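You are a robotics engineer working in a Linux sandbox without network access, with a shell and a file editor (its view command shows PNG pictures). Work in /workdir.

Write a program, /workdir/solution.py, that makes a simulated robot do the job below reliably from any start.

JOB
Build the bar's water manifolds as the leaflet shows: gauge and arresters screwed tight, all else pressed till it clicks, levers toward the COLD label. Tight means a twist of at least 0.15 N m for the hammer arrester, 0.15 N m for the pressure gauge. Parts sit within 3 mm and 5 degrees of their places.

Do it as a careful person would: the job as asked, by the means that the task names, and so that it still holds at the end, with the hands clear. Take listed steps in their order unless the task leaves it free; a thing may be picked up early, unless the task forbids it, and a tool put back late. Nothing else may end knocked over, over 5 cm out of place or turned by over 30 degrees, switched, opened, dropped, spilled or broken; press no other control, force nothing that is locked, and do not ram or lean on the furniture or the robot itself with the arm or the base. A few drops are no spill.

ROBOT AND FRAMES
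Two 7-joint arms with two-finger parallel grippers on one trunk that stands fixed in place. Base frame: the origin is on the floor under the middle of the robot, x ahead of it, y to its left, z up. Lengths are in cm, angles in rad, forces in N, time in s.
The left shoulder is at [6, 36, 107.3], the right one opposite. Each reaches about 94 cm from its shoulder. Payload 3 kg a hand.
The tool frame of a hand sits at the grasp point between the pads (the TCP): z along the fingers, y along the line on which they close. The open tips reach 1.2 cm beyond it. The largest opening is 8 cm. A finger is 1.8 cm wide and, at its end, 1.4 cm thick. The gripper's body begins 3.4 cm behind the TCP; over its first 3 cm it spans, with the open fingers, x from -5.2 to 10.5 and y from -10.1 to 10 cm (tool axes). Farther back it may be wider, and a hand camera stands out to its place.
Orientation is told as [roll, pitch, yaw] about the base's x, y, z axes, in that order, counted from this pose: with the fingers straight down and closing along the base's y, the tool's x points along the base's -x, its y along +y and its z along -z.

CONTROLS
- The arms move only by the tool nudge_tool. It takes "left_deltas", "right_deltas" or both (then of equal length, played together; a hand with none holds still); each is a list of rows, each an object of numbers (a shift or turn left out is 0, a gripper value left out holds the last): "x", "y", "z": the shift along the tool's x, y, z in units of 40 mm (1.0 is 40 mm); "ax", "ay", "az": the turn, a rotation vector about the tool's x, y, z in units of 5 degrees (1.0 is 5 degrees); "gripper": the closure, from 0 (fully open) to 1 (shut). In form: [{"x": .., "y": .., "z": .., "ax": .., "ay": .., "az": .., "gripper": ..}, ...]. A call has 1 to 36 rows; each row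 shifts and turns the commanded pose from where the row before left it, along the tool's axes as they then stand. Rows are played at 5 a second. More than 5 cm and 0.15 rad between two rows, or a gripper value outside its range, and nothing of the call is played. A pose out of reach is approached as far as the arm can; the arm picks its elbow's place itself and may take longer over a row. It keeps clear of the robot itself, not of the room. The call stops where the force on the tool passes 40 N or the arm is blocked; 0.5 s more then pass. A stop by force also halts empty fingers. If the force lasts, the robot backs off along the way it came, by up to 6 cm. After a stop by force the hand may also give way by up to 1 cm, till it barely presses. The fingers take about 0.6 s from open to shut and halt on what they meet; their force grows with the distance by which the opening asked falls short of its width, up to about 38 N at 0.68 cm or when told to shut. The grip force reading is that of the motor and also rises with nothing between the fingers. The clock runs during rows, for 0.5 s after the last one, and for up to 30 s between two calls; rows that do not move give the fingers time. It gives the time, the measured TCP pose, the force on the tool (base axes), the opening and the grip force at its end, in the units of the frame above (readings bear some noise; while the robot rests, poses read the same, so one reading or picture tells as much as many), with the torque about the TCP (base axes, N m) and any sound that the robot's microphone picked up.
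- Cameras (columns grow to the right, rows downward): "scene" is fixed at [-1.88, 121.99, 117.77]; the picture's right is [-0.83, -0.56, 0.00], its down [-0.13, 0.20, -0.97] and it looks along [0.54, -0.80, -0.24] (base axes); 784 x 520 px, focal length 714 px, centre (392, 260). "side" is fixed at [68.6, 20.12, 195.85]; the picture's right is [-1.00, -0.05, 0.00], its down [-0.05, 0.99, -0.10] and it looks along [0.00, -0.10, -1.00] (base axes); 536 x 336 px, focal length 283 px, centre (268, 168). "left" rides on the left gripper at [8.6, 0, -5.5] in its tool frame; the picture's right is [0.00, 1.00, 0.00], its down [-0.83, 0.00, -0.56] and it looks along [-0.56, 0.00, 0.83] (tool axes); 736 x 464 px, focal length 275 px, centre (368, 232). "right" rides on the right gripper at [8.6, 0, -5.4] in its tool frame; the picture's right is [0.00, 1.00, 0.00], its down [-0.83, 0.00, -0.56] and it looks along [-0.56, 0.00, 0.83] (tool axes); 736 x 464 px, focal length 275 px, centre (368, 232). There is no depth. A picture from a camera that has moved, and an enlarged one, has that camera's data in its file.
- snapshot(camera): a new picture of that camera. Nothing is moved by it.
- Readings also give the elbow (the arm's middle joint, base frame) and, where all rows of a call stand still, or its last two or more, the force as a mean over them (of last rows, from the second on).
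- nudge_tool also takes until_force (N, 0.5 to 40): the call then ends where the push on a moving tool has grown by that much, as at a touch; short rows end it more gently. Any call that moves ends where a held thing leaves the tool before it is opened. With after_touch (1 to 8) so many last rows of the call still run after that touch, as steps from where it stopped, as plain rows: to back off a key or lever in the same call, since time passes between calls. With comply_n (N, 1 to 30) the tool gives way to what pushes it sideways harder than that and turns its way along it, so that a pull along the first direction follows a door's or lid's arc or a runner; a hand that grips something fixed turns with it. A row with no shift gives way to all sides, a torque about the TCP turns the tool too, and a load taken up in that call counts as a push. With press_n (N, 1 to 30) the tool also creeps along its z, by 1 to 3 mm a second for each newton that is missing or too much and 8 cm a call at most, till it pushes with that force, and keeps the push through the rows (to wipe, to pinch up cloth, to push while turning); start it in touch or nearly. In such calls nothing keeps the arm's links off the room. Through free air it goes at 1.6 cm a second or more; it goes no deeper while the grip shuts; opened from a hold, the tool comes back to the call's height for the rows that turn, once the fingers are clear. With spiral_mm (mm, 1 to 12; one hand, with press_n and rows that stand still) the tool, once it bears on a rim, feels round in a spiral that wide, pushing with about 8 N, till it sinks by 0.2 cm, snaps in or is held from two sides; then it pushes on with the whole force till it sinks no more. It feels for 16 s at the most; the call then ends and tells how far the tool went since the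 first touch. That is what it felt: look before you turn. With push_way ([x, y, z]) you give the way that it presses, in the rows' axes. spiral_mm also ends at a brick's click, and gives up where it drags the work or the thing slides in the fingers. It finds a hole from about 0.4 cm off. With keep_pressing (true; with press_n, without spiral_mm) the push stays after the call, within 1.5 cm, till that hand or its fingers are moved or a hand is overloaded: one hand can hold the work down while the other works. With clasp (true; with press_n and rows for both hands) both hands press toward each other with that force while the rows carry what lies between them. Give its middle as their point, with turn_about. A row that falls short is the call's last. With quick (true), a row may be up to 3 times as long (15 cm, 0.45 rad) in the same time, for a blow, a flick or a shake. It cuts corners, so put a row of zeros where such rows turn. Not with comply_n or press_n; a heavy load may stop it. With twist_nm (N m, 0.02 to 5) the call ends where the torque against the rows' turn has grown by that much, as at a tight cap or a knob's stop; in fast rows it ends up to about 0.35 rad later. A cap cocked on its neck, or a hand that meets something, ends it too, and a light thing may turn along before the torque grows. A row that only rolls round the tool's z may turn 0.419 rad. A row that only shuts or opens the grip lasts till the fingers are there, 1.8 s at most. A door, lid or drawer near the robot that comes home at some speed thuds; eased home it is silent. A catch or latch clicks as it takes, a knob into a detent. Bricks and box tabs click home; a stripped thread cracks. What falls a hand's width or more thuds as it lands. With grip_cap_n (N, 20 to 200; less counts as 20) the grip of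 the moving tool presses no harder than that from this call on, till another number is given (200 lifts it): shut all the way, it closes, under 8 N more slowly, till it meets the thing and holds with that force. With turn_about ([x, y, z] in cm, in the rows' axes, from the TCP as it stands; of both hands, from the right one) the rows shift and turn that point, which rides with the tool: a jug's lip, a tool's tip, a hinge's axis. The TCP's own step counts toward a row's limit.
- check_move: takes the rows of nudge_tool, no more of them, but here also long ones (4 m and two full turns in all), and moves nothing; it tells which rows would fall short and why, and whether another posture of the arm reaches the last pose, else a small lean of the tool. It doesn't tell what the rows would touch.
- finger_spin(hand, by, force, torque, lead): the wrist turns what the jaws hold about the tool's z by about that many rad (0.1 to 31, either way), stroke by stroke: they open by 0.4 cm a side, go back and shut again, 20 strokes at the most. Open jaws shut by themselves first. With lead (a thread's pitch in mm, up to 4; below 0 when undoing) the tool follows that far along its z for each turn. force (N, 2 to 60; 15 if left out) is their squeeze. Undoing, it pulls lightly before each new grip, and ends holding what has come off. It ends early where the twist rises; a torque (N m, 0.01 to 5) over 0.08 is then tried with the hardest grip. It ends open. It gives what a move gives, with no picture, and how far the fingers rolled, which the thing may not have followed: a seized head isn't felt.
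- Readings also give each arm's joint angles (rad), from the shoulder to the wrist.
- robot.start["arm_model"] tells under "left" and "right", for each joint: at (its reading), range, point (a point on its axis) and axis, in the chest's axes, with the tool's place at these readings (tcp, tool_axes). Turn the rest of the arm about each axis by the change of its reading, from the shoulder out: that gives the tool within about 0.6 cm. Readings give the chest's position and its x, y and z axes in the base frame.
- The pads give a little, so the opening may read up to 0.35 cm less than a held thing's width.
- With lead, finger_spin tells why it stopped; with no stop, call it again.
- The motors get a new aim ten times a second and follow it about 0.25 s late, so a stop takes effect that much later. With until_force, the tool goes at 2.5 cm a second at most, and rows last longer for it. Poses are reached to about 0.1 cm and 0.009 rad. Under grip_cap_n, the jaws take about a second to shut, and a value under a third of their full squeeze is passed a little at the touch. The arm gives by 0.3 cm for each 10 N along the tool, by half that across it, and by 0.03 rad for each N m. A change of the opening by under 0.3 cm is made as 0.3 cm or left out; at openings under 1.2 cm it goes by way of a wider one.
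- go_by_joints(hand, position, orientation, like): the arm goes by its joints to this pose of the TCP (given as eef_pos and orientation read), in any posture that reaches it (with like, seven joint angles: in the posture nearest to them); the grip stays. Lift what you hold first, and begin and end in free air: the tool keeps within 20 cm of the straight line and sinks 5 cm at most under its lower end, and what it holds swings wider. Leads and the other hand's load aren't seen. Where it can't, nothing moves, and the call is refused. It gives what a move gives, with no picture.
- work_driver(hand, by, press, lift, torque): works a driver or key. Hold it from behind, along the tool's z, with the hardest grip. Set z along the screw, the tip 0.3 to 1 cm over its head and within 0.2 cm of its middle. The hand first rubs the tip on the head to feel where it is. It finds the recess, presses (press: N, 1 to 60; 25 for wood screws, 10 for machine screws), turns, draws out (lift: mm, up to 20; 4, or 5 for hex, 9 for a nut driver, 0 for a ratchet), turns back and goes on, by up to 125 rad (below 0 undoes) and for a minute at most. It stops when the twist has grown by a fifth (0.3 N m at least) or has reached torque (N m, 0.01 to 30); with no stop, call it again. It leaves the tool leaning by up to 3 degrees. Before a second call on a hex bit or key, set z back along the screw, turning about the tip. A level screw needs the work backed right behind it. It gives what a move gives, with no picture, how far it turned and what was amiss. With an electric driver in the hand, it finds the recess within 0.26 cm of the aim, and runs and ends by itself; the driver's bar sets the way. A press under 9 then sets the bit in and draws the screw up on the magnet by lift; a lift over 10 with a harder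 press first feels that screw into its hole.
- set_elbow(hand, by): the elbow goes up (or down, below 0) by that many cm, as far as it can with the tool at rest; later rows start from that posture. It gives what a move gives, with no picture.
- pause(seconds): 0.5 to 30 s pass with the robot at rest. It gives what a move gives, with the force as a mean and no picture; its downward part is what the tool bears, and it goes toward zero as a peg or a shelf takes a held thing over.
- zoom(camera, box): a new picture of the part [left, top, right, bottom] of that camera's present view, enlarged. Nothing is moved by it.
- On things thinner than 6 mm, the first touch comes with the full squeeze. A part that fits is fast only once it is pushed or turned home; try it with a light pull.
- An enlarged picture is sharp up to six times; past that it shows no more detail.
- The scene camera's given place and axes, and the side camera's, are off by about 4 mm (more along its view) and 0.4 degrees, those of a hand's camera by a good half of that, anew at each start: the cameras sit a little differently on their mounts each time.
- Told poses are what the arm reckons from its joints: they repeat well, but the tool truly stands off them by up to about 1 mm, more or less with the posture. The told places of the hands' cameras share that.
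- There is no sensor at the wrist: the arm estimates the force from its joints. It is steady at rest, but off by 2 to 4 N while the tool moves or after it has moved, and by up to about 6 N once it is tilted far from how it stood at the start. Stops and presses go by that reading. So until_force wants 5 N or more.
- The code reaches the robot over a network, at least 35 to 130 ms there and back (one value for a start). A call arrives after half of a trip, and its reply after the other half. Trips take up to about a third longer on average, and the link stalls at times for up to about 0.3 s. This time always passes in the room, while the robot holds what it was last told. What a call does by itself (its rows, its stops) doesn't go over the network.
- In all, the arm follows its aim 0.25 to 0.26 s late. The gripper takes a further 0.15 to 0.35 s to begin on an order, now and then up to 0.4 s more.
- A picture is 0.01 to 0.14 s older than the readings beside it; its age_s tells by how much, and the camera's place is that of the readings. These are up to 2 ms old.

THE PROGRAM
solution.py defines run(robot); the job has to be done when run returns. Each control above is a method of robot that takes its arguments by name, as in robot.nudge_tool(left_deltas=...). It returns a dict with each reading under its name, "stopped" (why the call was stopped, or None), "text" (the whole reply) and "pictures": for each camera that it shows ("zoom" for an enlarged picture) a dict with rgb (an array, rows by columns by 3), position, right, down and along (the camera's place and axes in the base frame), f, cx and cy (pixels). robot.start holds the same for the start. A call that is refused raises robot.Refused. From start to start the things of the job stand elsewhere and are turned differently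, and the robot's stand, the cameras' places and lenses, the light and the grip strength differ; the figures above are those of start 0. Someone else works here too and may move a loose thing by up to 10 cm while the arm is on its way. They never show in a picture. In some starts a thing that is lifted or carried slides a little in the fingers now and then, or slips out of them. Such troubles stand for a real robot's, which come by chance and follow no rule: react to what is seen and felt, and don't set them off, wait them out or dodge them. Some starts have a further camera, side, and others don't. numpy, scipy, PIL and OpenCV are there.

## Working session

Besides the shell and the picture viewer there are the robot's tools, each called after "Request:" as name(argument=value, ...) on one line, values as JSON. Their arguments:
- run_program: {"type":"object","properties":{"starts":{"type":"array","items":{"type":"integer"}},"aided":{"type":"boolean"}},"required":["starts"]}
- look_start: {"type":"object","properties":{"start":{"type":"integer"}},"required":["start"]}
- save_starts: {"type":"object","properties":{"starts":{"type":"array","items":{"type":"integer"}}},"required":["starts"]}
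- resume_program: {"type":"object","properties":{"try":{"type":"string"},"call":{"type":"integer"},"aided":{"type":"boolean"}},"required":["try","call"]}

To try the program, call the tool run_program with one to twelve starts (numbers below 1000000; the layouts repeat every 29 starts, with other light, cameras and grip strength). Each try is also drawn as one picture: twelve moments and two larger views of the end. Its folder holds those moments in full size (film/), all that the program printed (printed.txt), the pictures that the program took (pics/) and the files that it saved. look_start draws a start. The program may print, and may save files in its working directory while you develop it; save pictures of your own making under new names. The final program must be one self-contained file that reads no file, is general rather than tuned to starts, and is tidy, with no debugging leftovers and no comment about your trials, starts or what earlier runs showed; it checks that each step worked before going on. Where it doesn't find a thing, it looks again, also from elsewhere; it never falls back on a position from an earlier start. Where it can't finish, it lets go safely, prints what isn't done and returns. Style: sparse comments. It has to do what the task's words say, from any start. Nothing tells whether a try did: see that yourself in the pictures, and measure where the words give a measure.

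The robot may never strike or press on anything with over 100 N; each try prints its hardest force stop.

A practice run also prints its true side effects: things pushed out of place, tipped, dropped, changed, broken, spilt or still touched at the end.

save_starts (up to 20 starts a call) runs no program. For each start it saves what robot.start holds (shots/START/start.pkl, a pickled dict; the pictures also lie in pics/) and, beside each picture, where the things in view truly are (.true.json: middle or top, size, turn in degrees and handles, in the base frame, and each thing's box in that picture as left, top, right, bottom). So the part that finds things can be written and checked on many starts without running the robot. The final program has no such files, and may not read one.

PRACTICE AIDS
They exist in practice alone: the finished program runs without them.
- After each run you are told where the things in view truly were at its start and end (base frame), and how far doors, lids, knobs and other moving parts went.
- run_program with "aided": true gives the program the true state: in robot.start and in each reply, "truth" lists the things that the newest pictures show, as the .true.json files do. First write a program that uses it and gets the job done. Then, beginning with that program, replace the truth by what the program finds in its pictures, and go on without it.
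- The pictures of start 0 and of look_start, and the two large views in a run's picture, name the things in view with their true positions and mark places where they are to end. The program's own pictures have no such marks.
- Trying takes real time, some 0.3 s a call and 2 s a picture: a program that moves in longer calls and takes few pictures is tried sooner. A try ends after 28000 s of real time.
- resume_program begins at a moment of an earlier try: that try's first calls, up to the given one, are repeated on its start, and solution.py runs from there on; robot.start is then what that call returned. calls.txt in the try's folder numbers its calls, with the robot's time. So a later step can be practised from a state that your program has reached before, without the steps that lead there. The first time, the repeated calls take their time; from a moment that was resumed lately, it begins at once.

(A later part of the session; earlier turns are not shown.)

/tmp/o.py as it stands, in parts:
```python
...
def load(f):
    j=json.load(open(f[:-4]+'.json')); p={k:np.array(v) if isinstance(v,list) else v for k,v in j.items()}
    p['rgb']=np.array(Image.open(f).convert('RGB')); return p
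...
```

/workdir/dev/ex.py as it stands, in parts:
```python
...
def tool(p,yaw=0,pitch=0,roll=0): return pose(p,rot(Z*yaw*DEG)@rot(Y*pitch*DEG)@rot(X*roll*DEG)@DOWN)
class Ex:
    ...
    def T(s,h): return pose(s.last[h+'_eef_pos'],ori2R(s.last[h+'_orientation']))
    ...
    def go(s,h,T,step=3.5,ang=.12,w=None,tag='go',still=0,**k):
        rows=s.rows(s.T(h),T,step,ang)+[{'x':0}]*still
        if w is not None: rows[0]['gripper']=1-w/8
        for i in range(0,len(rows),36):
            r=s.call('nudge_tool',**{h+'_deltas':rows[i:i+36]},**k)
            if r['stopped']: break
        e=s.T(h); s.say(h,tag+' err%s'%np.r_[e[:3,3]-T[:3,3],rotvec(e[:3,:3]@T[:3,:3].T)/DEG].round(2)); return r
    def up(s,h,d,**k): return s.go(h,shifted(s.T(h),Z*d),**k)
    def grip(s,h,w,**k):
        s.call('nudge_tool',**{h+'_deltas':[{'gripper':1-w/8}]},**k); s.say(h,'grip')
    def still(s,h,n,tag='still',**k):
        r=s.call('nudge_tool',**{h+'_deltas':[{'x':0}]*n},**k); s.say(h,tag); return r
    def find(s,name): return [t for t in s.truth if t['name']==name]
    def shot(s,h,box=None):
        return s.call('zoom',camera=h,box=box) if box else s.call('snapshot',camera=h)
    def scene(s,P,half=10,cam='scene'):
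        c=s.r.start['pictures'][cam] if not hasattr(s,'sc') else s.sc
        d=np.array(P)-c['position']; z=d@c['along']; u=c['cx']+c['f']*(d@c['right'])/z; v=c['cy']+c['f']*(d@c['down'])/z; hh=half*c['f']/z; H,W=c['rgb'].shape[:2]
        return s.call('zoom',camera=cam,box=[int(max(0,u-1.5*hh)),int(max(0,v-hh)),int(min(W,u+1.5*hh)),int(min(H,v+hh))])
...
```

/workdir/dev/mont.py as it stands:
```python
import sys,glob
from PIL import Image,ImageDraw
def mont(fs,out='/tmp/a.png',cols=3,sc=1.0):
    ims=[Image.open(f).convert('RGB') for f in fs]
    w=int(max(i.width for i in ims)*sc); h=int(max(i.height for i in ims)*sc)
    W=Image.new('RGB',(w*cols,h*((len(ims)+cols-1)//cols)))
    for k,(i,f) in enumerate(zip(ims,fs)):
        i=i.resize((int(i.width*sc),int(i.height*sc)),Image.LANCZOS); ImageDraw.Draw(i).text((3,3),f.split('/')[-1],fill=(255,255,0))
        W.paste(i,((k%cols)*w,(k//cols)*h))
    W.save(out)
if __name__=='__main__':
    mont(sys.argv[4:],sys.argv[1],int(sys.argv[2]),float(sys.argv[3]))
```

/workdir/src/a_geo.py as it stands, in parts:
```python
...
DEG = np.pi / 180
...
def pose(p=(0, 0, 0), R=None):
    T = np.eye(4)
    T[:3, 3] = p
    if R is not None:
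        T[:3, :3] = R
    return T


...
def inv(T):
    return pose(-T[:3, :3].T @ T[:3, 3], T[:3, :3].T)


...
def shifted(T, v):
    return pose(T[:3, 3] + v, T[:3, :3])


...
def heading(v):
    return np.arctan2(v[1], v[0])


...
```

Request:
resume_program(try="runs/007_start12", call=46, aided=true)

```text
start 12: the program ran to its end; ended at 303 s after 81 calls; force stops 0; side effects: none; picture: runs/010_start12/film.png
truly, at the start (base frame, cm): manifold board middle [69.0, -2.3, 75.3], turned -89.0 degrees; hot manifold middle [83.0, 9.2, 75.8], turned -90.0 degrees; hot valve middle [72.5, 24.7, 75.1], turned -18.0 degrees; pipe stub middle [78.0, -25.4, 79.0], turned -83.0 degrees; hot valve middle [61.3, 25.7, 75.1], turned -55.0 degrees; pipe stub middle [72.9, -32.2, 79.0], turned -83.0 degrees; hot valve middle [85.4, 38.9, 75.1], turned 36.0 degrees; pipe stub middle [79.6, -37.3, 79.0], turned -83.0 degrees; hammer arrester middle [61.3, -34.3, 75.3], turned 64.0 degrees; cold manifold middle [52.8, 2.3, 77.3], turned -92.0 degrees; cold valve middle [47.6, 21.0, 75.1], turned -91.0 degrees; pipe stub middle [72.1, -26.2, 79.0], turned -83.0 degrees; cold valve middle [62.3, 47.6, 75.1], turned -131.0 degrees; pipe stub middle [78.8, -31.4, 79.0], turned -83.0 degrees; cold valve middle [57.5, 33.1, 75.1], turned -86.0 degrees; pipe stub middle [73.6, -38.1, 79.0], turned -83.0 degrees
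truly, at the end (base frame, cm): manifold board middle [63.2, -2.4, 75.3], turned -90.0 degrees; hot manifold middle [83.0, 9.2, 75.8], turned -90.0 degrees; hot valve middle [72.5, 24.7, 75.1], turned -18.0 degrees; pipe stub middle [78.0, -25.4, 79.0], turned -83.0 degrees; hot valve middle [61.3, 25.7, 75.1], turned -55.0 degrees; pipe stub middle [72.9, -32.2, 79.0], turned -83.0 degrees; hot valve middle [85.4, 38.9, 75.1], turned 36.0 degrees; pipe stub middle [79.6, -37.3, 79.0], turned -83.0 degrees; hammer arrester middle [59.2, -14.7, 84.5], turned 173.0 degrees; cold manifold middle [59.2, -2.5, 79.1], turned -90.0 degrees; cold valve middle [47.6, 21.0, 75.1], turned -92.0 degrees; pipe stub middle [72.1, -26.2, 79.0], turned -83.0 degrees; cold valve middle [62.3, 47.6, 75.1], turned -131.0 degrees; pipe stub middle [78.8, -31.4, 79.0], turned -83.0 degrees; cold valve middle [57.5, 33.1, 75.1], turned -86.0 degrees; pipe stub middle [73.6, -38.1, 79.0], turned -83.0 degrees
11  0.    0.  ] r [54.27, -35.82, 80.54] [-0.002, 0.0, 0.0] F [0.7, 1.3, -0.3] M [-0.18, 0.02, 0.09] w 4.51 0.0 t 161.2 dt0.7 [] 
grip r [54.28, -35.84, 80.57] [-0.002, -0.002, 0.0] F [0.4, 0.1, 0.4] M [-0.01, 0.01, -0.02] w 2.52 44.2 t 162.8 dt1.1 [] 
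go err[ 0.02 -0.05  0.08 -0.    0.11  0.  ] r [54.3, -35.89, 92.65] [-0.002, 0.0, 0.0] F [-1.0, -0.1, -1.1] M [0.07, -0.15, 0.1] w 2.52 44.3 t 164.2 dt1.2 [] 
go err[0.01 0.07 0.03 0.   0.   0.4 ] r [59.26, -14.46, 91.33] [0.0, 0.0, 0.007] F [0.2, 0.0, -0.5] M [0.1, 0.07, 0.07] w 2.52 43.5 t 166.3 dt1.8 [] 
go err[ 0.01 -0.04 -0.03  0.11  0.    0.  ] r [59.26, -14.57, 88.77] [0.002, 0.0, 0.0] F [-0.1, 1.8, -0.1] M [-0.12, 0.07, 0.31] w 2.52 43.9 t 167.4 dt1.0 [] 
go err[ 0.01 -0.08  0.8   0.11 -0.17 -0.11] r [59.26, -14.61, 87.7] [0.002, -0.003, -0.002] F [-0.9, 1.0, 1.0] M [0.0, 0.05, 0.15] w 2.52 44.0 t 170.1 dt2.5 ["stopped in row 10 (right hand): the force on the tool changed by as much as was asked; the commanded pose now lies on the row's line, as far along as the tool got"] stopped in row 10 (right hand): the force on the tool changed by as much as was asked; the commanded pose now lies on the row's line, as far along as the tool got
spin r [59.27, -14.62, 87.33] [-0.002, -0.017, -0.299] F [0.9, 0.0, 0.2] M [0.06, 0.16, 0.17] w 3.92 0.1 t 234.6 dt63.4 ['fingers rolled: 16.005', 'strokes: 7'] 
[{'name': 'hammer arrester', 'centre': [59.3, -14.6, 84.8], 'size': [2.6, 2.8, 8.2], 'yaw': -26.0, 'tilt': 0, 'foot_top_z': [80.7, 88.9]}]
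spin r [59.2, -14.71, 87.12] [-0.002, -0.014, 1.058] F [1.1, 0.6, -0.7] M [0.0, 0.15, 0.25] w 3.92 0.1 t 287.9 dt46.0 ['fingers rolled: 8.988', 'strokes: 6', 'stopped: the twist at the wrist rose to the torque asked for'] the twist at the wrist rose to the torque asked for
[{'name': 'hammer arrester', 'centre': [59.2, -14.7, 84.5], 'size': [2.6, 2.8, 8.2], 'yaw': 177.0, 'tilt': 0, 'foot_top_z': [80.4, 88.6]}]
spin r [59.23, -14.66, 87.14] [-0.002, -0.014, 0.944] F [-0.5, 0.8, 0.2] M [0.06, 0.06, 0.02] w 3.92 0.1 t 301.1 dt10.8 ['fingers rolled: 0.017', 'strokes: 2', 'stopped: the twist at the wrist rose to the torque asked for'] the twist at the wrist rose to the torque asked for
[{'name': 'hammer arrester', 'centre': [59.2, -14.7, 84.5], 'size': [2.6, 2.8, 8.2], 'yaw': 173.0, 'tilt': 0, 'foot_top_z': [80.4, 88.6]}]
go err[-0.05 -0.1  -0.04  0.    0.    0.  ] r [59.18, -14.76, 99.1] [-0.002, -0.014, 0.944] F [-0.8, 0.2, -1.1] M [0.14, -0.03, 0.01] w 3.92 0.0 t 302.6 dt0.7 []
```

```bash
cd /workdir; cat runs/010_start12/printed.txt | cut -c1-300 | grep -v '^go err.*\[\] $' ; ls runs/010_start12/pics | grep png | tr '\n' ' '; python dev/mont.py /tmp/a.png 5 0.45 $(ls runs/010_start12/pics/*.png | tail -n +4)
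```

```text
  fit gauge [ 52.42 -23.99  74.  ] [-0. -0.  0.] 0.78 73
  fit gauge [ 52.33 -23.92  74.  ] [-0. -0. -0.] 0.7 73
go err[ 8.0000e-02 -1.5000e-01  3.0000e-02 -3.0000e-02 -5.5000e-01  1.1507e+02] r [52.58, -24.15, 92.03] [-0.004, 0.007, -2.704] F [0.4, 0.3, 0.1] M [-0.11, 0.12, 0.12] w 6.51 0.0 t 69.5 dt2.5 ['right hand out of reach, approached as far as the arm can: row 11 (row 11: joint 2, 7 at its end (1 is at
  fit gauge [ 52.38 -23.8   74.  ] [-0. -0.  0.] 0.8 73
grip r [52.31, -23.85, 77.12] [0.0, -0.002, -0.005] F [0.7, 0.4, 0.7] M [0.0, 0.13, 0.15] w 4.48 43.8 t 78.6 dt1.3 [] 
go err[ 0.03 -0.01  1.4  -0.17 -0.    0.11] r [59.28, 9.86, 84.8] [-0.003, 0.0, 0.002] F [0.0, 1.0, 0.5] M [-0.09, 0.08, 0.09] w 4.48 43.5 t 86.4 dt1.6 ["stopped in row 6 (right hand): the force on the tool changed by as much as was asked; the commanded pose now lies on the row's line, as far along 
press r [59.28, 9.86, 84.8] [-0.002, 0.0, 0.002] F [-0.9, 0.3, 4.4] M [-0.08, 0.1, 0.1] w 4.48 43.9 t 88.1 dt1.6 [] 
spin r [59.17, 9.78, 85.01] [0.0, -0.003, 1.569] F [-0.1, 0.9, -0.7] M [-0.08, -0.04, 0.03] w 0.0 0.1 t 112.0 dt13.3 ['fingers rolled: 1.571', 'strokes: 2', 'stopped: the grip shut on nothing'] the grip shut on nothing
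spin r [59.17, 9.78, 85.01] [-0.002, -0.003, 1.569] F [-0.2, 1.0, -0.7] M [-0.11, -0.03, 0.03] w 0.0 0.0 t 114.2 dt1.0 ['fingers rolled: 0.0', 'strokes: 0', 'stopped: the jaws are shut, and hold nothing'] the jaws are shut, and hold nothing
spin r [59.17, 9.78, 85.01] [0.0, -0.003, 1.569] F [-0.1, 0.9, -0.7] M [-0.08, -0.04, 0.04] w 0.0 0.1 t 116.3 dt0.9 ['fingers rolled: 0.0', 'strokes: 0', 'stopped: the jaws are shut, and hold nothing'] the jaws are shut, and hold nothing
spin r [59.17, 9.78, 85.01] [0.0, -0.003, 1.569] F [-0.1, 1.0, -0.8] M [-0.1, -0.03, 0.01] w 0.0 0.0 t 118.4 dt1.0 ['fingers rolled: 0.0', 'strokes: 0', 'stopped: the jaws are shut, and hold nothing'] the jaws are shut, and hold nothing
grip r [61.3, -34.31, 75.62] [0.0, 0.002, 1.115] F [0.9, 1.2, 0.2] M [-0.22, 0.19, 0.09] w 2.48 44.6 t 127.4 dt0.9 [] 
go err[-0.03 -0.03  0.35  0.11  0.    0.01] r [53.97, -44.03, 75.65] [0.0, -0.002, 1.571] F [0.5, 0.7, 1.0] M [-0.01, 0.21, 0.11] w 2.48 43.8 t 133.3 dt1.8 ["stopped in row 7 (right hand): the force on the tool changed by as much as was asked; the commanded pose now lies on the row's line, as far al
grip r [53.97, -44.03, 75.65] [0.0, -0.002, 1.571] F [0.4, 0.8, 0.8] M [0.0, 0.23, 0.13] w 4.48 0.1 t 134.4 dt1.1 [] 
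[{'name': 'hammer arrester', 'centre': [53.8, -44.0, 75.3], 'size': [2.6, 2.8, 8.2], 'yaw': 178.0, 'tilt': 90, 'foot_top_z': [73.8, 76.8]}]
grip r [53.98, -41.59, 75.52] [0.002, 0.731, 1.574] F [1.3, -1.9, 0.3] M [0.16, 0.06, 0.03] w 2.48 44.3 t 141.7 dt1.4 [] 
go err[ 0.07  0.01  0.64  0.19 -0.19 -0.07] r [54.07, -35.99, 80.64] [0.005, -0.841, -0.005] F [-0.2, -0.1, -1.8] M [-0.21, -0.23, 0.06] w 2.48 44.0 t 152.2 dt2.6 ["stopped in row 8 (right hand): the force on the tool changed by as much as was asked; the commanded pose now lies on the row's line, as
[{'name': 'hammer arrester', 'centre': [54.3, -36.0, 78.1], 'size': [2.6, 2.8, 8.2], 'yaw': 173.0, 'tilt': 0, 'foot_top_z': [74.0, 82.2]}]
grip r [54.07, -35.99, 80.64] [0.005, -0.841, -0.005] F [-0.2, 0.1, -1.8] M [-0.18, -0.22, 0.06] w 4.51 0.2 t 153.6 dt0.9 [] 
[{'name': 'hammer arrester', 'centre': [54.3, -35.9, 78.1], 'size': [2.6, 2.8, 8.2], 'yaw': 173.0, 'tilt': 0, 'foot_top_z': [74.0, 82.2]}]
grip r [54.28, -35.84, 80.57] [-0.002, -0.002, 0.0] F [0.4, 0.1, 0.4] M [-0.01, 0.01, -0.02] w 2.52 44.2 t 162.8 dt1.1 [] 
go err[ 0.01 -0.08  0.8   0.11 -0.17 -0.11] r [59.26, -14.61, 87.7] [0.002, -0.003, -0.002] F [-0.9, 1.0, 1.0] M [0.0, 0.05, 0.15] w 2.52 44.0 t 170.1 dt2.5 ["stopped in row 10 (right hand): the force on the tool changed by as much as was asked; the commanded pose now lies on the row's line, as far 
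spin r [59.27, -14.62, 87.33] [-0.002, -0.017, -0.299] F [0.9, 0.0, 0.2] M [0.06, 0.16, 0.17] w 3.92 0.1 t 234.6 dt63.4 ['fingers rolled: 16.005', 'strokes: 7'] 
[{'name': 'hammer arrester', 'centre': [59.3, -14.6, 84.8], 'size': [2.6, 2.8, 8.2], 'yaw': -26.0, 'tilt': 0, 'foot_top_z': [80.7, 88.9]}]
spin r [59.2, -14.71, 87.12] [-0.002, -0.014, 1.058] F [1.1, 0.6, -0.7] M [0.0, 0.15, 0.25] w 3.92 0.1 t 287.9 dt46.0 ['fingers rolled: 8.988', 'strokes: 6', 'stopped: the twist at the wrist rose to the torque asked for'] the twist at the wrist rose to the torque asked for
[{'name': 'hammer arrester', 'centre': [59.2, -14.7, 84.5], 'size': [2.6, 2.8, 8.2], 'yaw': 177.0, 'tilt': 0, 'foot_top_z': [80.4, 88.6]}]
spin r [59.23, -14.66, 87.14] [-0.002, -0.014, 0.944] F [-0.5, 0.8, 0.2] M [0.06, 0.06, 0.02] w 3.92 0.1 t 301.1 dt10.8 ['fingers rolled: 0.017', 'strokes: 2', 'stopped: the twist at the wrist rose to the torque asked for'] the twist at the wrist rose to the torque asked for
[{'name': 'hammer arrester', 'centre': [59.2, -14.7, 84.5], 'size': [2.6, 2.8, 8.2], 'yaw': 173.0, 'tilt': 0, 'foot_top_z': [80.4, 88.6]}]
061_right.png 064_right.png 067_right.png 075_right.png 078_right.png 079_zoom.png 082_right.png 083_zoom.png 085_zoom.png 088_zoom.png 090_zoom.png 092_zoom.png 095_zoom.png 109_zoom.png 112_right.png 118_right.png 122_right.png 124_zoom.png 125_right.png 127_right.png 130_zoom.png 137_right.png 141_right.png 142_zoom.png 144_right.png 145_zoom.png 148_zoom.png 151_zoom.png 153_zoom.png 
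```

View /tmp/a.png

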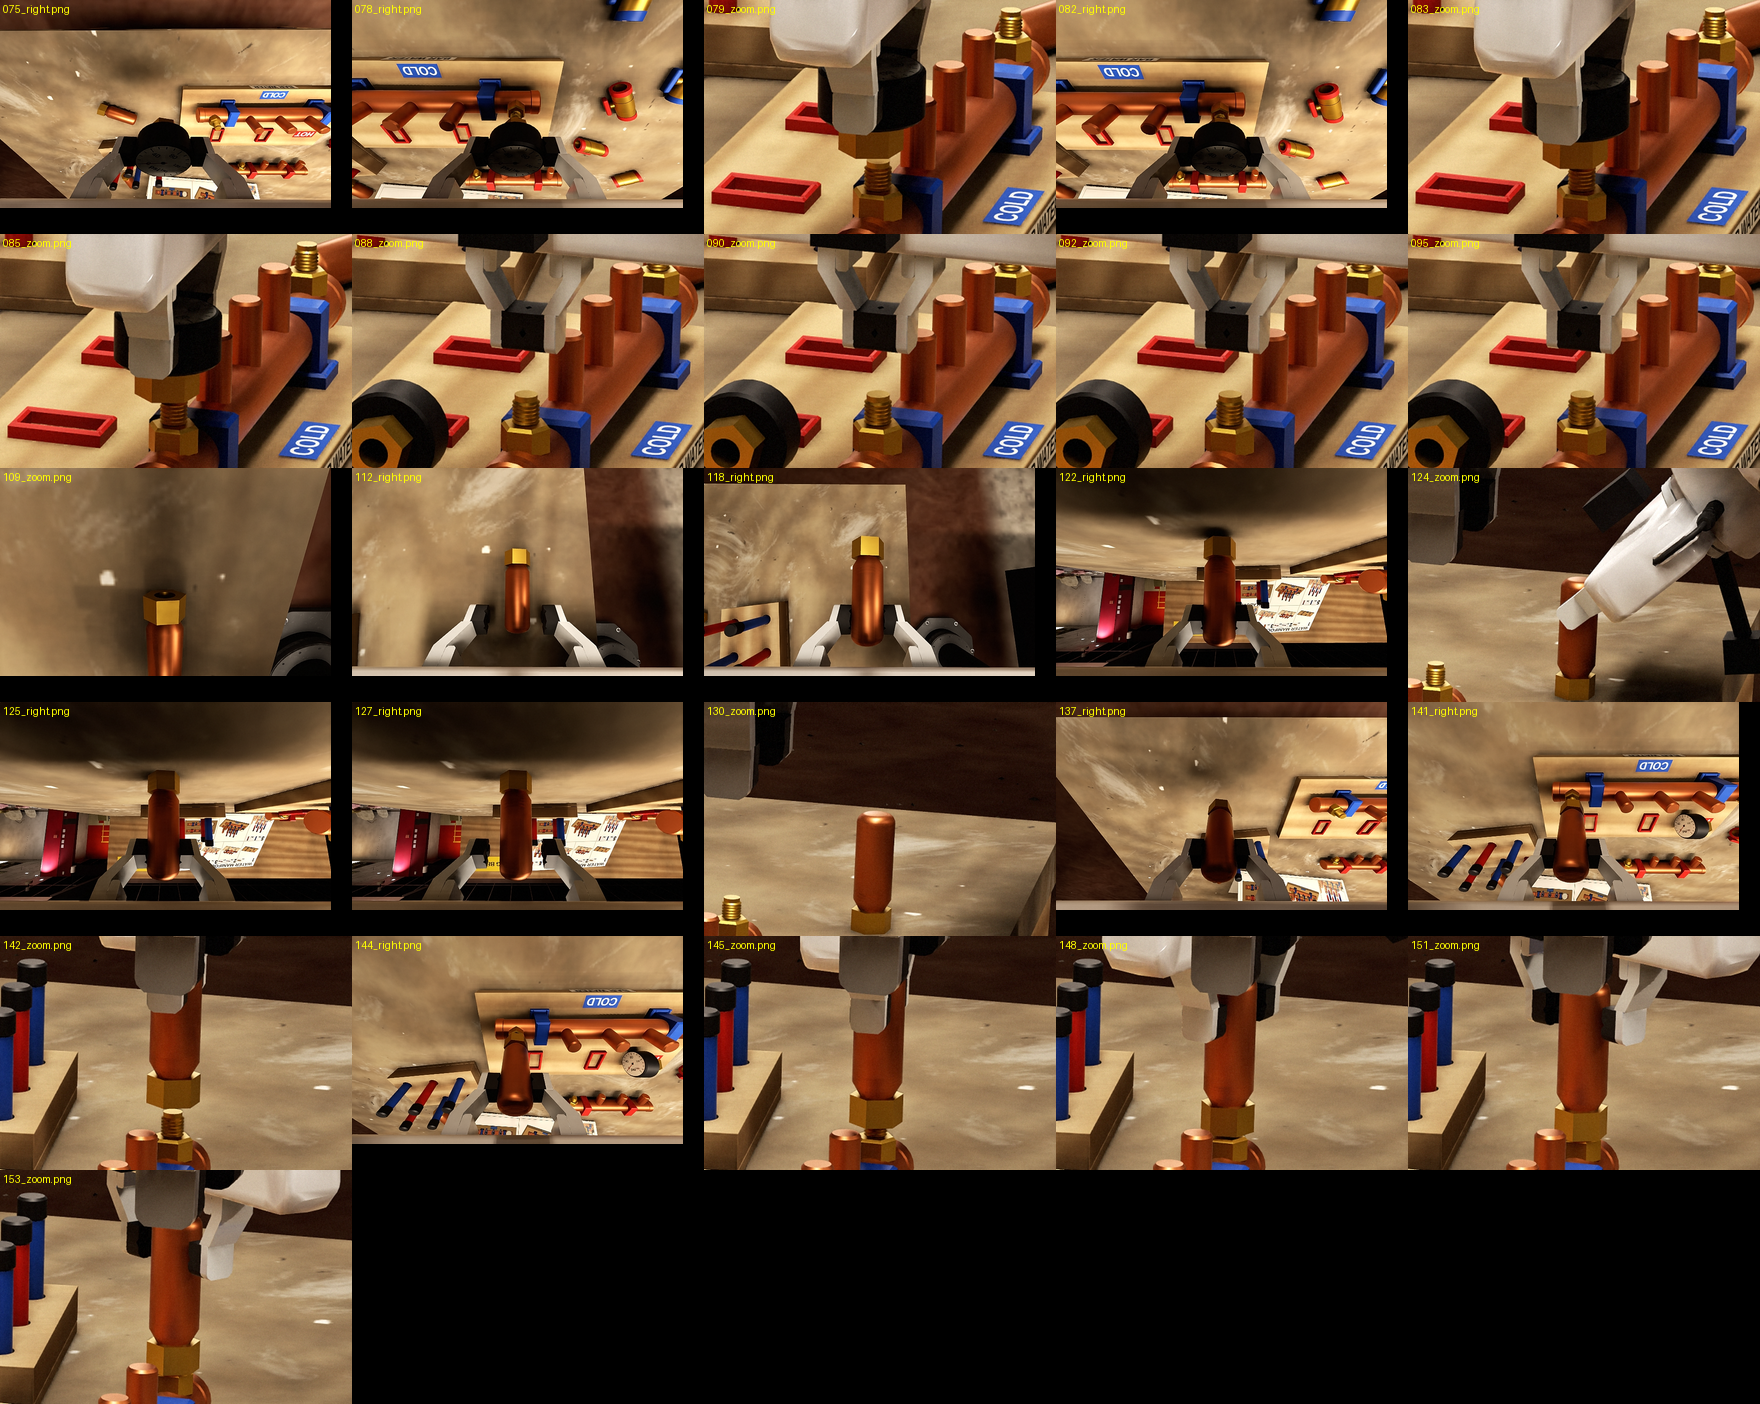

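```bash
cd /workdir; cat > solution.py <<'E'
exec(open('/workdir/dev/ex.py').read())
import pickle
def lying_valve(c,psi):
    psi*=DEG; y=np.array([np.cos(psi)*np.cos(14*DEG),np.sin(psi)*np.cos(14*DEG),-np.sin(14*DEG)]); z=np.array([-np.sin(psi),np.cos(psi),0])
    return pose([c[0]-.63*np.cos(psi),c[1]-.63*np.sin(psi),75.25],np.c_[np.cross(y,z),y,z])
def run(robot):
    e=Ex(robot); e.sc=pickle.load(open('/workdir/shots/12/start.pkl','rb'))['pictures']['scene']; h='left'
    FL=[1,1,.001,.001,.001,.2]
    e.go('right',tool([45,-45,105]))
    V=lying_valve([62.3,47.6],-131); e.go(h,tool(V[:3,3]+Z*15,-41),w=4.2); V2=e.meas(h,'cold valve',V,FL)
    u=V[:3,2]; yaw=heading(u)/DEG; print(u,yaw)
    P=V[:3,3]+u*3.3; P[2]=75.7; G=tool(P,yaw,42)
    e.go(h,shifted(G,Z*10)); e.go(h,shifted(G,Z*3)); e.go(h,G,step=1); e.shot(h); e.scene(P,6)
    e.grip(h,0); e.up(h,4,step=1); e.up(h,8); e.meas(h,'cold valve',shifted(V,Z*12),[.5,.5,.5,.1,.1,.1],.8)
    Q=np.array([62,50,74+6.35]); D=tool(Q,-20,-48)
    e.go(h,shifted(D,Z*8)); e.go(h,shifted(D,Z*1)); e.go(h,shifted(D,-Z*.5),step=.15,until_force=5); e.scene(Q,6); e.shot(h)
    e.grip(h,4.2); e.go(h,shifted(e.T(h),Z*12)); e.scene(Q,8)
    S=D@inv(G)@V; print(S.round(2))
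    e.go(h,tool(S[:3,3]+Z*12,heading(S[:3,1])/DEG+180 if abs(heading(S[:3,1]))>np.pi/2 else heading(S[:3,1])/DEG)); S2=e.meas(h,'cold valve',S,FL)
    a=min(e.find('cold valve'),key=lambda t:np.linalg.norm(np.array(t['centre'])-Q)); print(a)
    lv=heading(S2[:3,1])/DEG; G=tool(np.r_[S2[:2,3],74+5.2],lv+180-360*(lv>-70)); print(lv)
    e.go(h,shifted(G,Z*5)); e.go(h,G,step=1); e.grip(h,0); e.up(h,12); H=e.meas(h,'cold valve',shifted(S2,Z*12),[.5,.5,.5,.1,.1,.1],.8)
    N=np.array([59.25,-2.33+5.5,75.8])
    e.go(h,tool(N+Z*(6.6+5.2+3))); e.go(h,tool(N+Z*(6.6+5.2+.5)),step=1); e.shot(h); e.scene(N+Z*8,6)
    e.go(h,tool(N+Z*(4.3+5.2)),step=.15,until_force=6); e.shot(h); e.scene(N+Z*8,6)
    if e.T(h)[2,3]>75.8+6.6+5.2-.4: e.still(h,3,'spiral',press_n=10,spiral_mm=4)
    for f in (10,15,20,25,30):
        r=e.still(h,8,'press%d'%f,press_n=f); print(min(e.find('cold valve'),key=lambda t:np.linalg.norm(np.array(t['centre'])-N)))
        if 'heard' in r: break
    e.scene(N+Z*8,6); e.grip(h,4); e.up(h,12); e.shot(h); e.go(h,tool([45,45,105]))
    print(min(e.find('cold valve'),key=lambda t:np.linalg.norm(np.array(t['centre'])-N)))
    h='right'
    G=tool([72.1,-26.2,82.4],7); e.go(h,shifted(G,Z*14),w=3.2); e.shot(h); e.go(h,shifted(G,Z*3)); e.go(h,G,step=1); e.grip(h,0)
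    for i in range(4): e.up(h,.7,step=.3,still=2)
    e.up(h,14); e.shot(h)
    e.go(h,tool(N+Z*(10.7+7.6+3))); e.go(h,tool(N+Z*(10.7+7.6+.5)),step=1); e.shot(h); e.scene(N+Z*12,6)
    e.go(h,tool(N+Z*(8.3+7.6)),step=.15,until_force=6); e.shot(h); e.scene(N+Z*12,6)
    if e.T(h)[2,3]>75.8+10.7+7.6-.4: e.still(h,3,'spiral',press_n=10,spiral_mm=4)
    for f in (10,15,20,25,30):
        r=e.still(h,8,'press%d'%f,press_n=f); print(min(e.find('pipe stub'),key=lambda t:np.linalg.norm(np.array(t['centre'])-N)))
        if 'heard' in r: break
    e.scene(N+Z*12,6); e.grip(h,3.2); e.up(h,12); e.shot(h)
    P=np.array([80.6,7.0,75.9]); e.go(h,tool([65,-10,105],90)); G=tool(P,180,42)
    e.go(h,shifted(G,Z*20)); e.go(h,shifted(G,Z*3)); e.shot(h); e.go(h,G,step=1); e.scene(P,8); e.grip(h,0); e.up(h,3,step=.5,still=3); e.shot(h); print(e.find('hot manifold'))
    e.up(h,25); e.go(h,tool([66,-30,105],90,0)); e.shot(h)
    Q=np.array([56,-40,74+5.7]); D=tool(Q,0,-48)
    e.go(h,shifted(D,Z*20)); e.go(h,shifted(D,Z*1.5),still=3); e.shot(h); print(e.find('hot manifold')); e.go(h,shifted(D,-Z*.5),step=.15,until_force=6); e.scene(Q,10); e.grip(h,3.2); e.up(h,12); e.shot(h);print(e.find('hot manifold'))
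E
```

```text
(no output)
```

Request:
resume_program(try="runs/007_start12", call=46, aided=true)

```text
start 12: the program ran to its end; ended at 187 s after 92 calls; force stops 0; side effects: none; picture: runs/011_start12/film.png
truly, at the start (base frame, cm): manifold board middle [69.0, -2.3, 75.3], turned -89.0 degrees; hot manifold middle [83.0, 9.2, 75.8], turned -90.0 degrees; hot valve middle [72.5, 24.7, 75.1], turned -18.0 degrees; pipe stub middle [78.0, -25.4, 79.0], turned -83.0 degrees; hot valve middle [61.3, 25.7, 75.1], turned -55.0 degrees; pipe stub middle [72.9, -32.2, 79.0], turned -83.0 degrees; hot valve middle [85.4, 38.9, 75.1], turned 36.0 degrees; pipe stub middle [79.6, -37.3, 79.0], turned -83.0 degrees; hammer arrester middle [61.3, -34.3, 75.3], turned 64.0 degrees; cold manifold middle [52.8, 2.3, 77.3], turned -92.0 degrees; cold valve middle [47.6, 21.0, 75.1], turned -91.0 degrees; pipe stub middle [72.1, -26.2, 79.0], turned -83.0 degrees; cold valve middle [62.3, 47.6, 75.1], turned -131.0 degrees; pipe stub middle [78.8, -31.4, 79.0], turned -83.0 degrees; cold valve middle [57.5, 33.1, 75.1], turned -86.0 degrees; pipe stub middle [73.6, -38.1, 79.0], turned -83.0 degrees
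truly, at the end (base frame, cm): manifold board middle [63.2, -2.3, 75.3], turned -90.0 degrees; hot manifold middle [83.0, 9.2, 75.8], turned -90.0 degrees; hot valve middle [72.5, 24.7, 75.1], turned -18.0 degrees; pipe stub middle [78.0, -25.4, 79.0], turned -83.0 degrees; hot valve middle [61.3, 25.7, 75.1], turned -55.0 degrees; pipe stub middle [72.9, -32.2, 79.0], turned -83.0 degrees; hot valve middle [85.4, 38.9, 75.1], turned 36.0 degrees; pipe stub middle [79.6, -37.3, 79.0], turned -83.0 degrees; hammer arrester middle [61.3, -34.3, 75.3], turned 64.0 degrees; cold manifold middle [59.2, -2.3, 79.1], turned -90.0 degrees; cold valve middle [47.6, 21.0, 75.1], turned -92.0 degrees; pipe stub middle [59.3, 3.2, 88.6], turned -90.0 degrees; cold valve middle [58.6, 3.2, 83.4], turned 90.0 degrees; pipe stub middle [78.8, -31.4, 79.0], turned -83.0 degrees; cold valve middle [57.5, 33.1, 75.1], turned -86.0 degrees; pipe stub middle [73.6, -38.1, 79.0], turned -83.0 degrees
.38, 90.07] [-0.031, 0.76, 3.117] F [0.6, -0.4, -1.5] M [-0.07, -0.13, 0.03] w 0.0 31.2 t 165.9 dt1.1 ['the right forearm leant on something, up to 11 N', 'hardest press of base, trunk or arm so far: 56 N', 'stops so far: 2'] 
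go err[-0.02 -0.01 -0.29 -0.04  0.12  0.08] r [81.18, 7.37, 92.78] [-0.03, 0.758, 3.119] F [1.5, 1.7, -2.3] M [-0.18, -0.13, -0.03] w 0.0 30.7 t 168.3 dt1.7 ['the right forearm leant on something, up to 7 N', 'hardest press of base, trunk or arm so far: 56 N', 'stops so far: 2'] 
[{'name': 'hot manifold', 'centre': [83.0, 9.2, 75.8], 'size': [23.5, 3.6, 6.6], 'yaw': -90.0, 'tilt': 90, 'foot_top_z': [74.0, 77.6]}]
go err[ 0.02  0.14 -0.04 -0.04  0.23  0.08] r [81.2, 7.51, 117.74] [-0.029, 0.754, 3.121] F [1.1, 0.4, -1.9] M [-0.02, -0.08, -0.01] w 0.0 30.4 t 170.5 dt1.0 ['hardest press of base, trunk or arm so far: 56 N', 'stops so far: 2'] 
go err[ 0.12  0.    0.22 -0.11  0.11 -0.22] r [66.12, -30.0, 105.22] [0.002, 0.002, 1.567] F [-0.7, 2.4, -0.6] M [-0.21, -0.04, 0.08] w 0.0 30.9 t 174.1 dt1.7 ['hardest press of base, trunk or arm so far: 56 N', 'stops so far: 2'] 
go err[-0.04 -0.08  0.04 -0.19 -0.07  0.3 ] r [55.96, -40.08, 99.74] [-0.005, -0.839, 0.009] F [1.5, -0.3, 0.0] M [-0.11, 0.01, 0.12] w 0.0 31.1 t 177.8 dt1.6 ['hardest press of base, trunk or arm so far: 56 N', 'stops so far: 2'] 
go err[ 0.14  0.05 -0.03 -0.08 -0.07 -0.09] r [56.14, -39.95, 81.17] [-0.002, -0.839, 0.0] F [1.3, 0.3, -1.3] M [-0.17, 0.01, -0.03] w 0.0 30.4 t 180.5 dt1.2 ['hardest press of base, trunk or arm so far: 56 N', 'stops so far: 2'] 
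[{'name': 'hot manifold', 'centre': [83.0, 9.2, 75.8], 'size': [23.5, 3.6, 6.6], 'yaw': -90.0, 'tilt': 90, 'foot_top_z': [74.0, 77.6]}]
go err[-0.06  0.03 -0.09  0.46 -0.02 -0.12] r [55.94, -39.97, 79.11] [0.012, -0.838, -0.011] F [0.9, 0.3, -0.6] M [-0.14, 0.0, 0.01] w 0.0 31.0 t 184.0 dt1.7 ['hardest press of base, trunk or arm so far: 56 N', 'stops so far: 2'] 
grip r [55.95, -39.93, 79.13] [0.011, -0.838, -0.009] F [0.7, 0.7, -0.5] M [-0.11, -0.04, -0.05] w 3.18 0.0 t 185.2 dt0.5 ['hardest press of base, trunk or arm so far: 56 N', 'stops so far: 2'] 
go err[ 0.    0.03  0.1  -0.04  0.11 -0.04] r [55.95, -39.9, 91.23] [0.01, -0.836, -0.009] F [1.0, 0.9, -1.9] M [-0.32, -0.07, -0.12] w 3.18 0.0 t 186.6 dt0.6 ['hardest press of base, trunk or arm so far: 56 N', 'stops so far: 2'] 
[{'name': 'hot manifold', 'centre': [83.0, 9.2, 75.8], 'size': [23.5, 3.6, 6.6], 'yaw': -90.0, 'tilt': 90, 'foot_top_z': [74.0, 77.6]}]
```

```bash
cd /workdir; cat runs/011_start12/printed.txt | cut -c1-420 | grep -v '^go err.*\[\] $' | head -48; python dev/mont.py /tmp/a.png 5 0.45 $(ls runs/011_start12/pics/*.png | head -25)
```

```text
  fit cold valve [62.53 48.2  75.25] [ -90.  -76. -131.] 0.5 91
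[ 0.75470958 -0.65605903  0.        ] -40.99999999999999
grip l [65.16, 45.91, 75.67] [-0.007, 0.731, -0.719] F [-1.6, 1.9, -1.4] M [0.01, -0.14, -0.16] w 2.38 43.4 t 65.3 dt1.3 [] 
  fit cold valve [62.54 48.08 87.09] [ -92.2  -76.5 -128.5] 0.84 198
go err[-0.03 -0.06  0.5   0.07 -0.04  0.2 ] l [61.97, 49.94, 80.35] [0.002, -0.838, -0.347] F [0.2, 0.0, 3.5] M [-0.05, 0.11, 0.18] w 2.38 44.0 t 74.8 dt1.9 ["stopped in row 8 (left hand): the force on the tool changed by as much as was asked; the commanded pose now lies on the row's line, as far along as the tool got"] stopped in row 8 (left hand): the force on the tool changed by as much as was asked; the commanded
grip l [61.97, 49.94, 80.35] [0.002, -0.838, -0.347] F [-0.1, 0.4, 3.3] M [-0.02, 0.15, 0.19] w 4.17 0.1 t 76.1 dt0.7 [] 
[[-0.99 -0.1   0.   62.42]
 [ 0.1  -0.99  0.   49.85]
 [-0.   -0.    1.   77.05]
 [ 0.    0.    0.    1.  ]]
  fit cold valve [62.38 49.58 77.05] [ -0.    0.  174.9] 0.71 59
{'name': 'cold valve', 'centre': [62.3, 49.2, 77.0], 'size': [2.5, 3.8, 6.1], 'yaw': 175.0, 'tilt': 180, 'foot_top_z': [74.0, 80.1]}
-95.05813148337977
grip l [62.42, 49.55, 79.13] [0.0, 0.0, 1.482] F [-0.7, 1.7, -0.7] M [-0.09, 0.06, 0.09] w 2.48 44.0 t 86.0 dt1.3 [] 
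  fit cold valve [62.49 49.7  88.94] [-3.000e-01  1.000e-01  1.737e+02] 0.76 147
go err[-0.02  0.03  2.24  0.11 -0.   -0.17] l [59.23, 3.2, 87.54] [0.002, 0.0, -0.003] F [0.3, 1.0, -0.2] M [-0.25, 0.05, 0.04] w 2.48 43.7 t 94.2 dt1.8 ["stopped in row 7 (left hand): the force on the tool changed by as much as was asked; the commanded pose now lies on the row's line, as far along as the tool got"] stopped in row 7 (left hand): the force on the tool changed by as much as was asked; the commanded pos
spiral l [58.95, 3.2, 85.63] [-0.007, 0.005, -0.002] F [-2.4, 0.6, 0.0] M [0.03, -0.19, 0.07] w 2.48 44.1 t 100.4 dt6.7 ['the left tool went since the first touch: [-0.3, 0.02, -1.91]', 'stopped in row 3 (left hand): it sank and bears again, or is held from two sides; the commanded pose is now the measured one'] stopped in row 3 (left hand): it sank and bears again, or is held from two sides; the commanded pose is no
press10 l [58.96, 3.2, 85.63] [-0.007, 0.007, -0.002] F [-5.3, 2.6, 8.1] M [0.08, -0.06, 0.07] w 2.48 43.5 t 102.6 dt2.3 [] 
{'name': 'cold valve', 'centre': [58.6, 3.2, 83.4], 'size': [2.5, 3.8, 6.1], 'yaw': 90.0, 'tilt': 179, 'foot_top_z': [80.3, 86.5]}
press15 l [58.98, 3.19, 85.62] [-0.005, 0.007, -0.002] F [-7.1, 3.6, 13.9] M [0.16, 0.05, 0.07] w 2.48 43.8 t 104.7 dt1.9 [] 
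{'name': 'cold valve', 'centre': [58.6, 3.2, 83.4], 'size': [2.5, 3.8, 6.1], 'yaw': 90.0, 'tilt': 179, 'foot_top_z': [80.3, 86.5]}
press20 l [59.0, 3.19, 85.62] [-0.005, 0.008, -0.002] F [-9.4, 5.0, 20.1] M [0.21, 0.14, 0.08] w 2.48 43.6 t 106.9 dt1.9 [] 
{'name': 'cold valve', 'centre': [58.6, 3.2, 83.4], 'size': [2.5, 3.8, 6.1], 'yaw': 90.0, 'tilt': 179, 'foot_top_z': [80.3, 86.5]}
press25 l [59.03, 3.18, 85.63] [-0.005, 0.005, 0.0] F [-8.4, 6.2, 25.2] M [0.25, 0.12, 0.03] w 2.48 44.1 t 109.1 dt2.0 [] 
{'name': 'cold valve', 'centre': [58.6, 3.2, 83.4], 'size': [2.5, 3.8, 6.1], 'yaw': 90.0, 'tilt': 180, 'foot_top_z': [80.3, 86.5]}
press30 l [59.05, 3.17, 85.62] [-0.005, 0.002, 0.0] F [-11.4, 8.1, 29.6] M [0.29, -0.02, 0.15] w 2.48 43.9 t 111.2 dt1.9 [] 
{'name': 'cold valve', 'centre': [58.6, 3.2, 83.4], 'size': [2.5, 3.8, 6.1], 'yaw': 90.0, 'tilt': 180, 'foot_top_z': [80.4, 86.5]}
grip l [59.1, 3.18, 85.58] [-0.005, 0.002, 0.0] F [-2.3, 1.1, -0.4] M [-0.1, -0.3, 0.13] w 3.99 0.1 t 113.4 dt1.6 [] 
{'name': 'cold valve', 'centre': [58.7, 3.2, 83.4], 'size': [2.5, 3.8, 6.1], 'yaw': 90.0, 'tilt': 180, 'foot_top_z': [80.4, 86.5]}
grip r [72.17, -26.22, 82.39] [0.003, 0.0, 0.129] F [-0.2, 0.7, 0.3] M [0.04, 0.04, 0.09] w 1.85 44.4 t 124.3 dt0.8 [] 
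press10 r [59.28, 3.25, 91.99] [-0.004, -0.005, 0.0] F [-1.1, -1.8, 9.6] M [-0.08, 0.11, 0.08] w 1.85 43.9 t 142.8 dt2.0 [] 
{'name': 'pipe stub', 'centre': [59.2, 3.2, 88.6], 'size': [1.8, 1.8, 8.4], 'yaw': -90.0, 'tilt': 0, 'foot_top_z': [84.4, 92.8]}
press15 r [59.3, 3.29, 91.97] [-0.004, -0.005, 0.0] F [-2.0, -2.5, 14.9] M [-0.1, 0.15, 0.07] w 1.85 43.7 t 145.0 dt2.0 [] 
{'name': 'pipe stub', 'centre': [59.2, 3.3, 88.6], 'size': [1.8, 1.8, 8.4], 'yaw': -90.0, 'tilt': 0, 'foot_top_z': [84.4, 92.8]}
press20 r [59.31, 3.32, 91.96] [-0.002, -0.009, 0.0] F [-1.7, -3.4, 19.7] M [-0.09, 0.1, 0.08] w 1.85 44.0 t 147.2 dt1.9 [] 
{'name': 'pipe stub', 'centre': [59.2, 3.3, 88.6], 'size': [1.8, 1.8, 8.4], 'yaw': -90.0, 'tilt': 0, 'foot_top_z': [84.4, 92.8]}
press25 r [59.36, 3.32, 91.98] [0.0, -0.01, 0.0] F [-3.0, -3.0, 24.7] M [-0.13, 0.14, 0.11] w 1.85 44.3 t 149.3 dt1.9 [] 
{'name': 'pipe stub', 'centre': [59.3, 3.3, 88.6], 'size': [1.8, 1.8, 8.4], 'yaw': -90.0, 'tilt': 1, 'foot_top_z': [84.4, 92.8]}
press30 r [59.41, 3.34, 91.98] [0.002, -0.011, 0.0] F [-3.1, -2.4, 28.7] M [-0.2, -0.08, 0.2] w 1.85 44.0 t 151.5 dt1.9 [] 
{'name': 'pipe stub', 'centre': [59.3, 3.3, 88.6], 'size': [1.8, 1.8, 8.4], 'yaw': -90.0, 'tilt': 1, 'foot_top_z': [84.4, 92.8]}
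grip r [59.49, 3.34, 91.98] [0.002, -0.009, 0.0] F [0.3, 1.4, -1.1] M [-0.28, 0.11, -0.01] w 3.25 0.1 t 153.7 dt1.7 [] 
go err[ 0.26  0.28 10.75  0.38 -0.51  0.26] r [80.86, 7.28, 89.65] [-0.009, 0.742, 3.14] F [0.1, 0.7, -1.6] M [-0.2, -0.1, 0.02] w 3.25 0.1 t 163.3 dt0.9 ['the right forearm leant on something, up to 25 N', 'stops so far: 1', 'stopped in row 4 (right hand): the arm was blocked (forearm on something outside); the commanded pose is now the measured one'] stopped in row 4 (right hand): the arm was blocked (forearm on so
go err[ 0.7   0.42 14.1   1.25 -1.44 -0.13] r [81.3, 7.42, 90.0] [-0.03, 0.758, 3.119] F [0.4, -0.7, -1.4] M [-0.07, -0.12, 0.11] w 3.25 0.0 t 164.5 dt0.9 ['the right forearm leant on something, up to 57 N', 'hardest press of base, trunk or arm so far: 56 N', 'stops so far: 2', 'stopped in row 3 (right hand): the arm was blocked (forearm on something outside); the commanded pose is now the measured one'] stopped in r
grip r [81.2, 7.38, 90.07] [-0.031, 0.76, 3.117] F [0.6, -0.4, -1.5] M [-0.07, -0.13, 0.03] w 0.0 31.2 t 165.9 dt1.1 ['the right forearm leant on something, up to 11 N', 'hardest press of base, trunk or arm so far: 56 N', 'stops so far: 2'] 
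go err[-0.02 -0.01 -0.29 -0.04  0.12  0.08] r [81.18, 7.37, 92.78] [-0.03, 0.758, 3.119] F [1.5, 1.7, -2.3] M [-0.18, -0.13, -0.03] w 0.0 30.7 t 168.3 dt1.7 ['the right forearm leant on something, up to 7 N', 'hardest press of base, trunk or arm so far: 56 N', 'stops so far: 2'] 
[{'name': 'hot manifold', 'centre': [83.0, 9.2, 75.8], 'size': [23.5, 3.6, 6.6], 'yaw': -90.0, 'tilt': 90, 'foot_top_z': [74.0, 77.6]}]
go err[ 0.02  0.14 -0.04 -0.04  0.23  0.08] r [81.2, 7.51, 117.74] [-0.029, 0.754, 3.121] F [1.1, 0.4, -1.9] M [-0.02, -0.08, -0.01] w 0.0 30.4 t 170.5 dt1.0 ['hardest press of base, trunk or arm so far: 56 N', 'stops so far: 2'] 
go err[ 0.12  0.    0.22 -0.11  0.11 -0.22] r [66.12, -30.0, 105.22] [0.002, 0.002, 1.567] F [-0.7, 2.4, -0.6] M [-0.21, -0.04, 0.08] w 0.0 30.9 t 174.1 dt1.7 ['hardest press of base, trunk or arm so far: 56 N', 'stops so far: 2'] 
```

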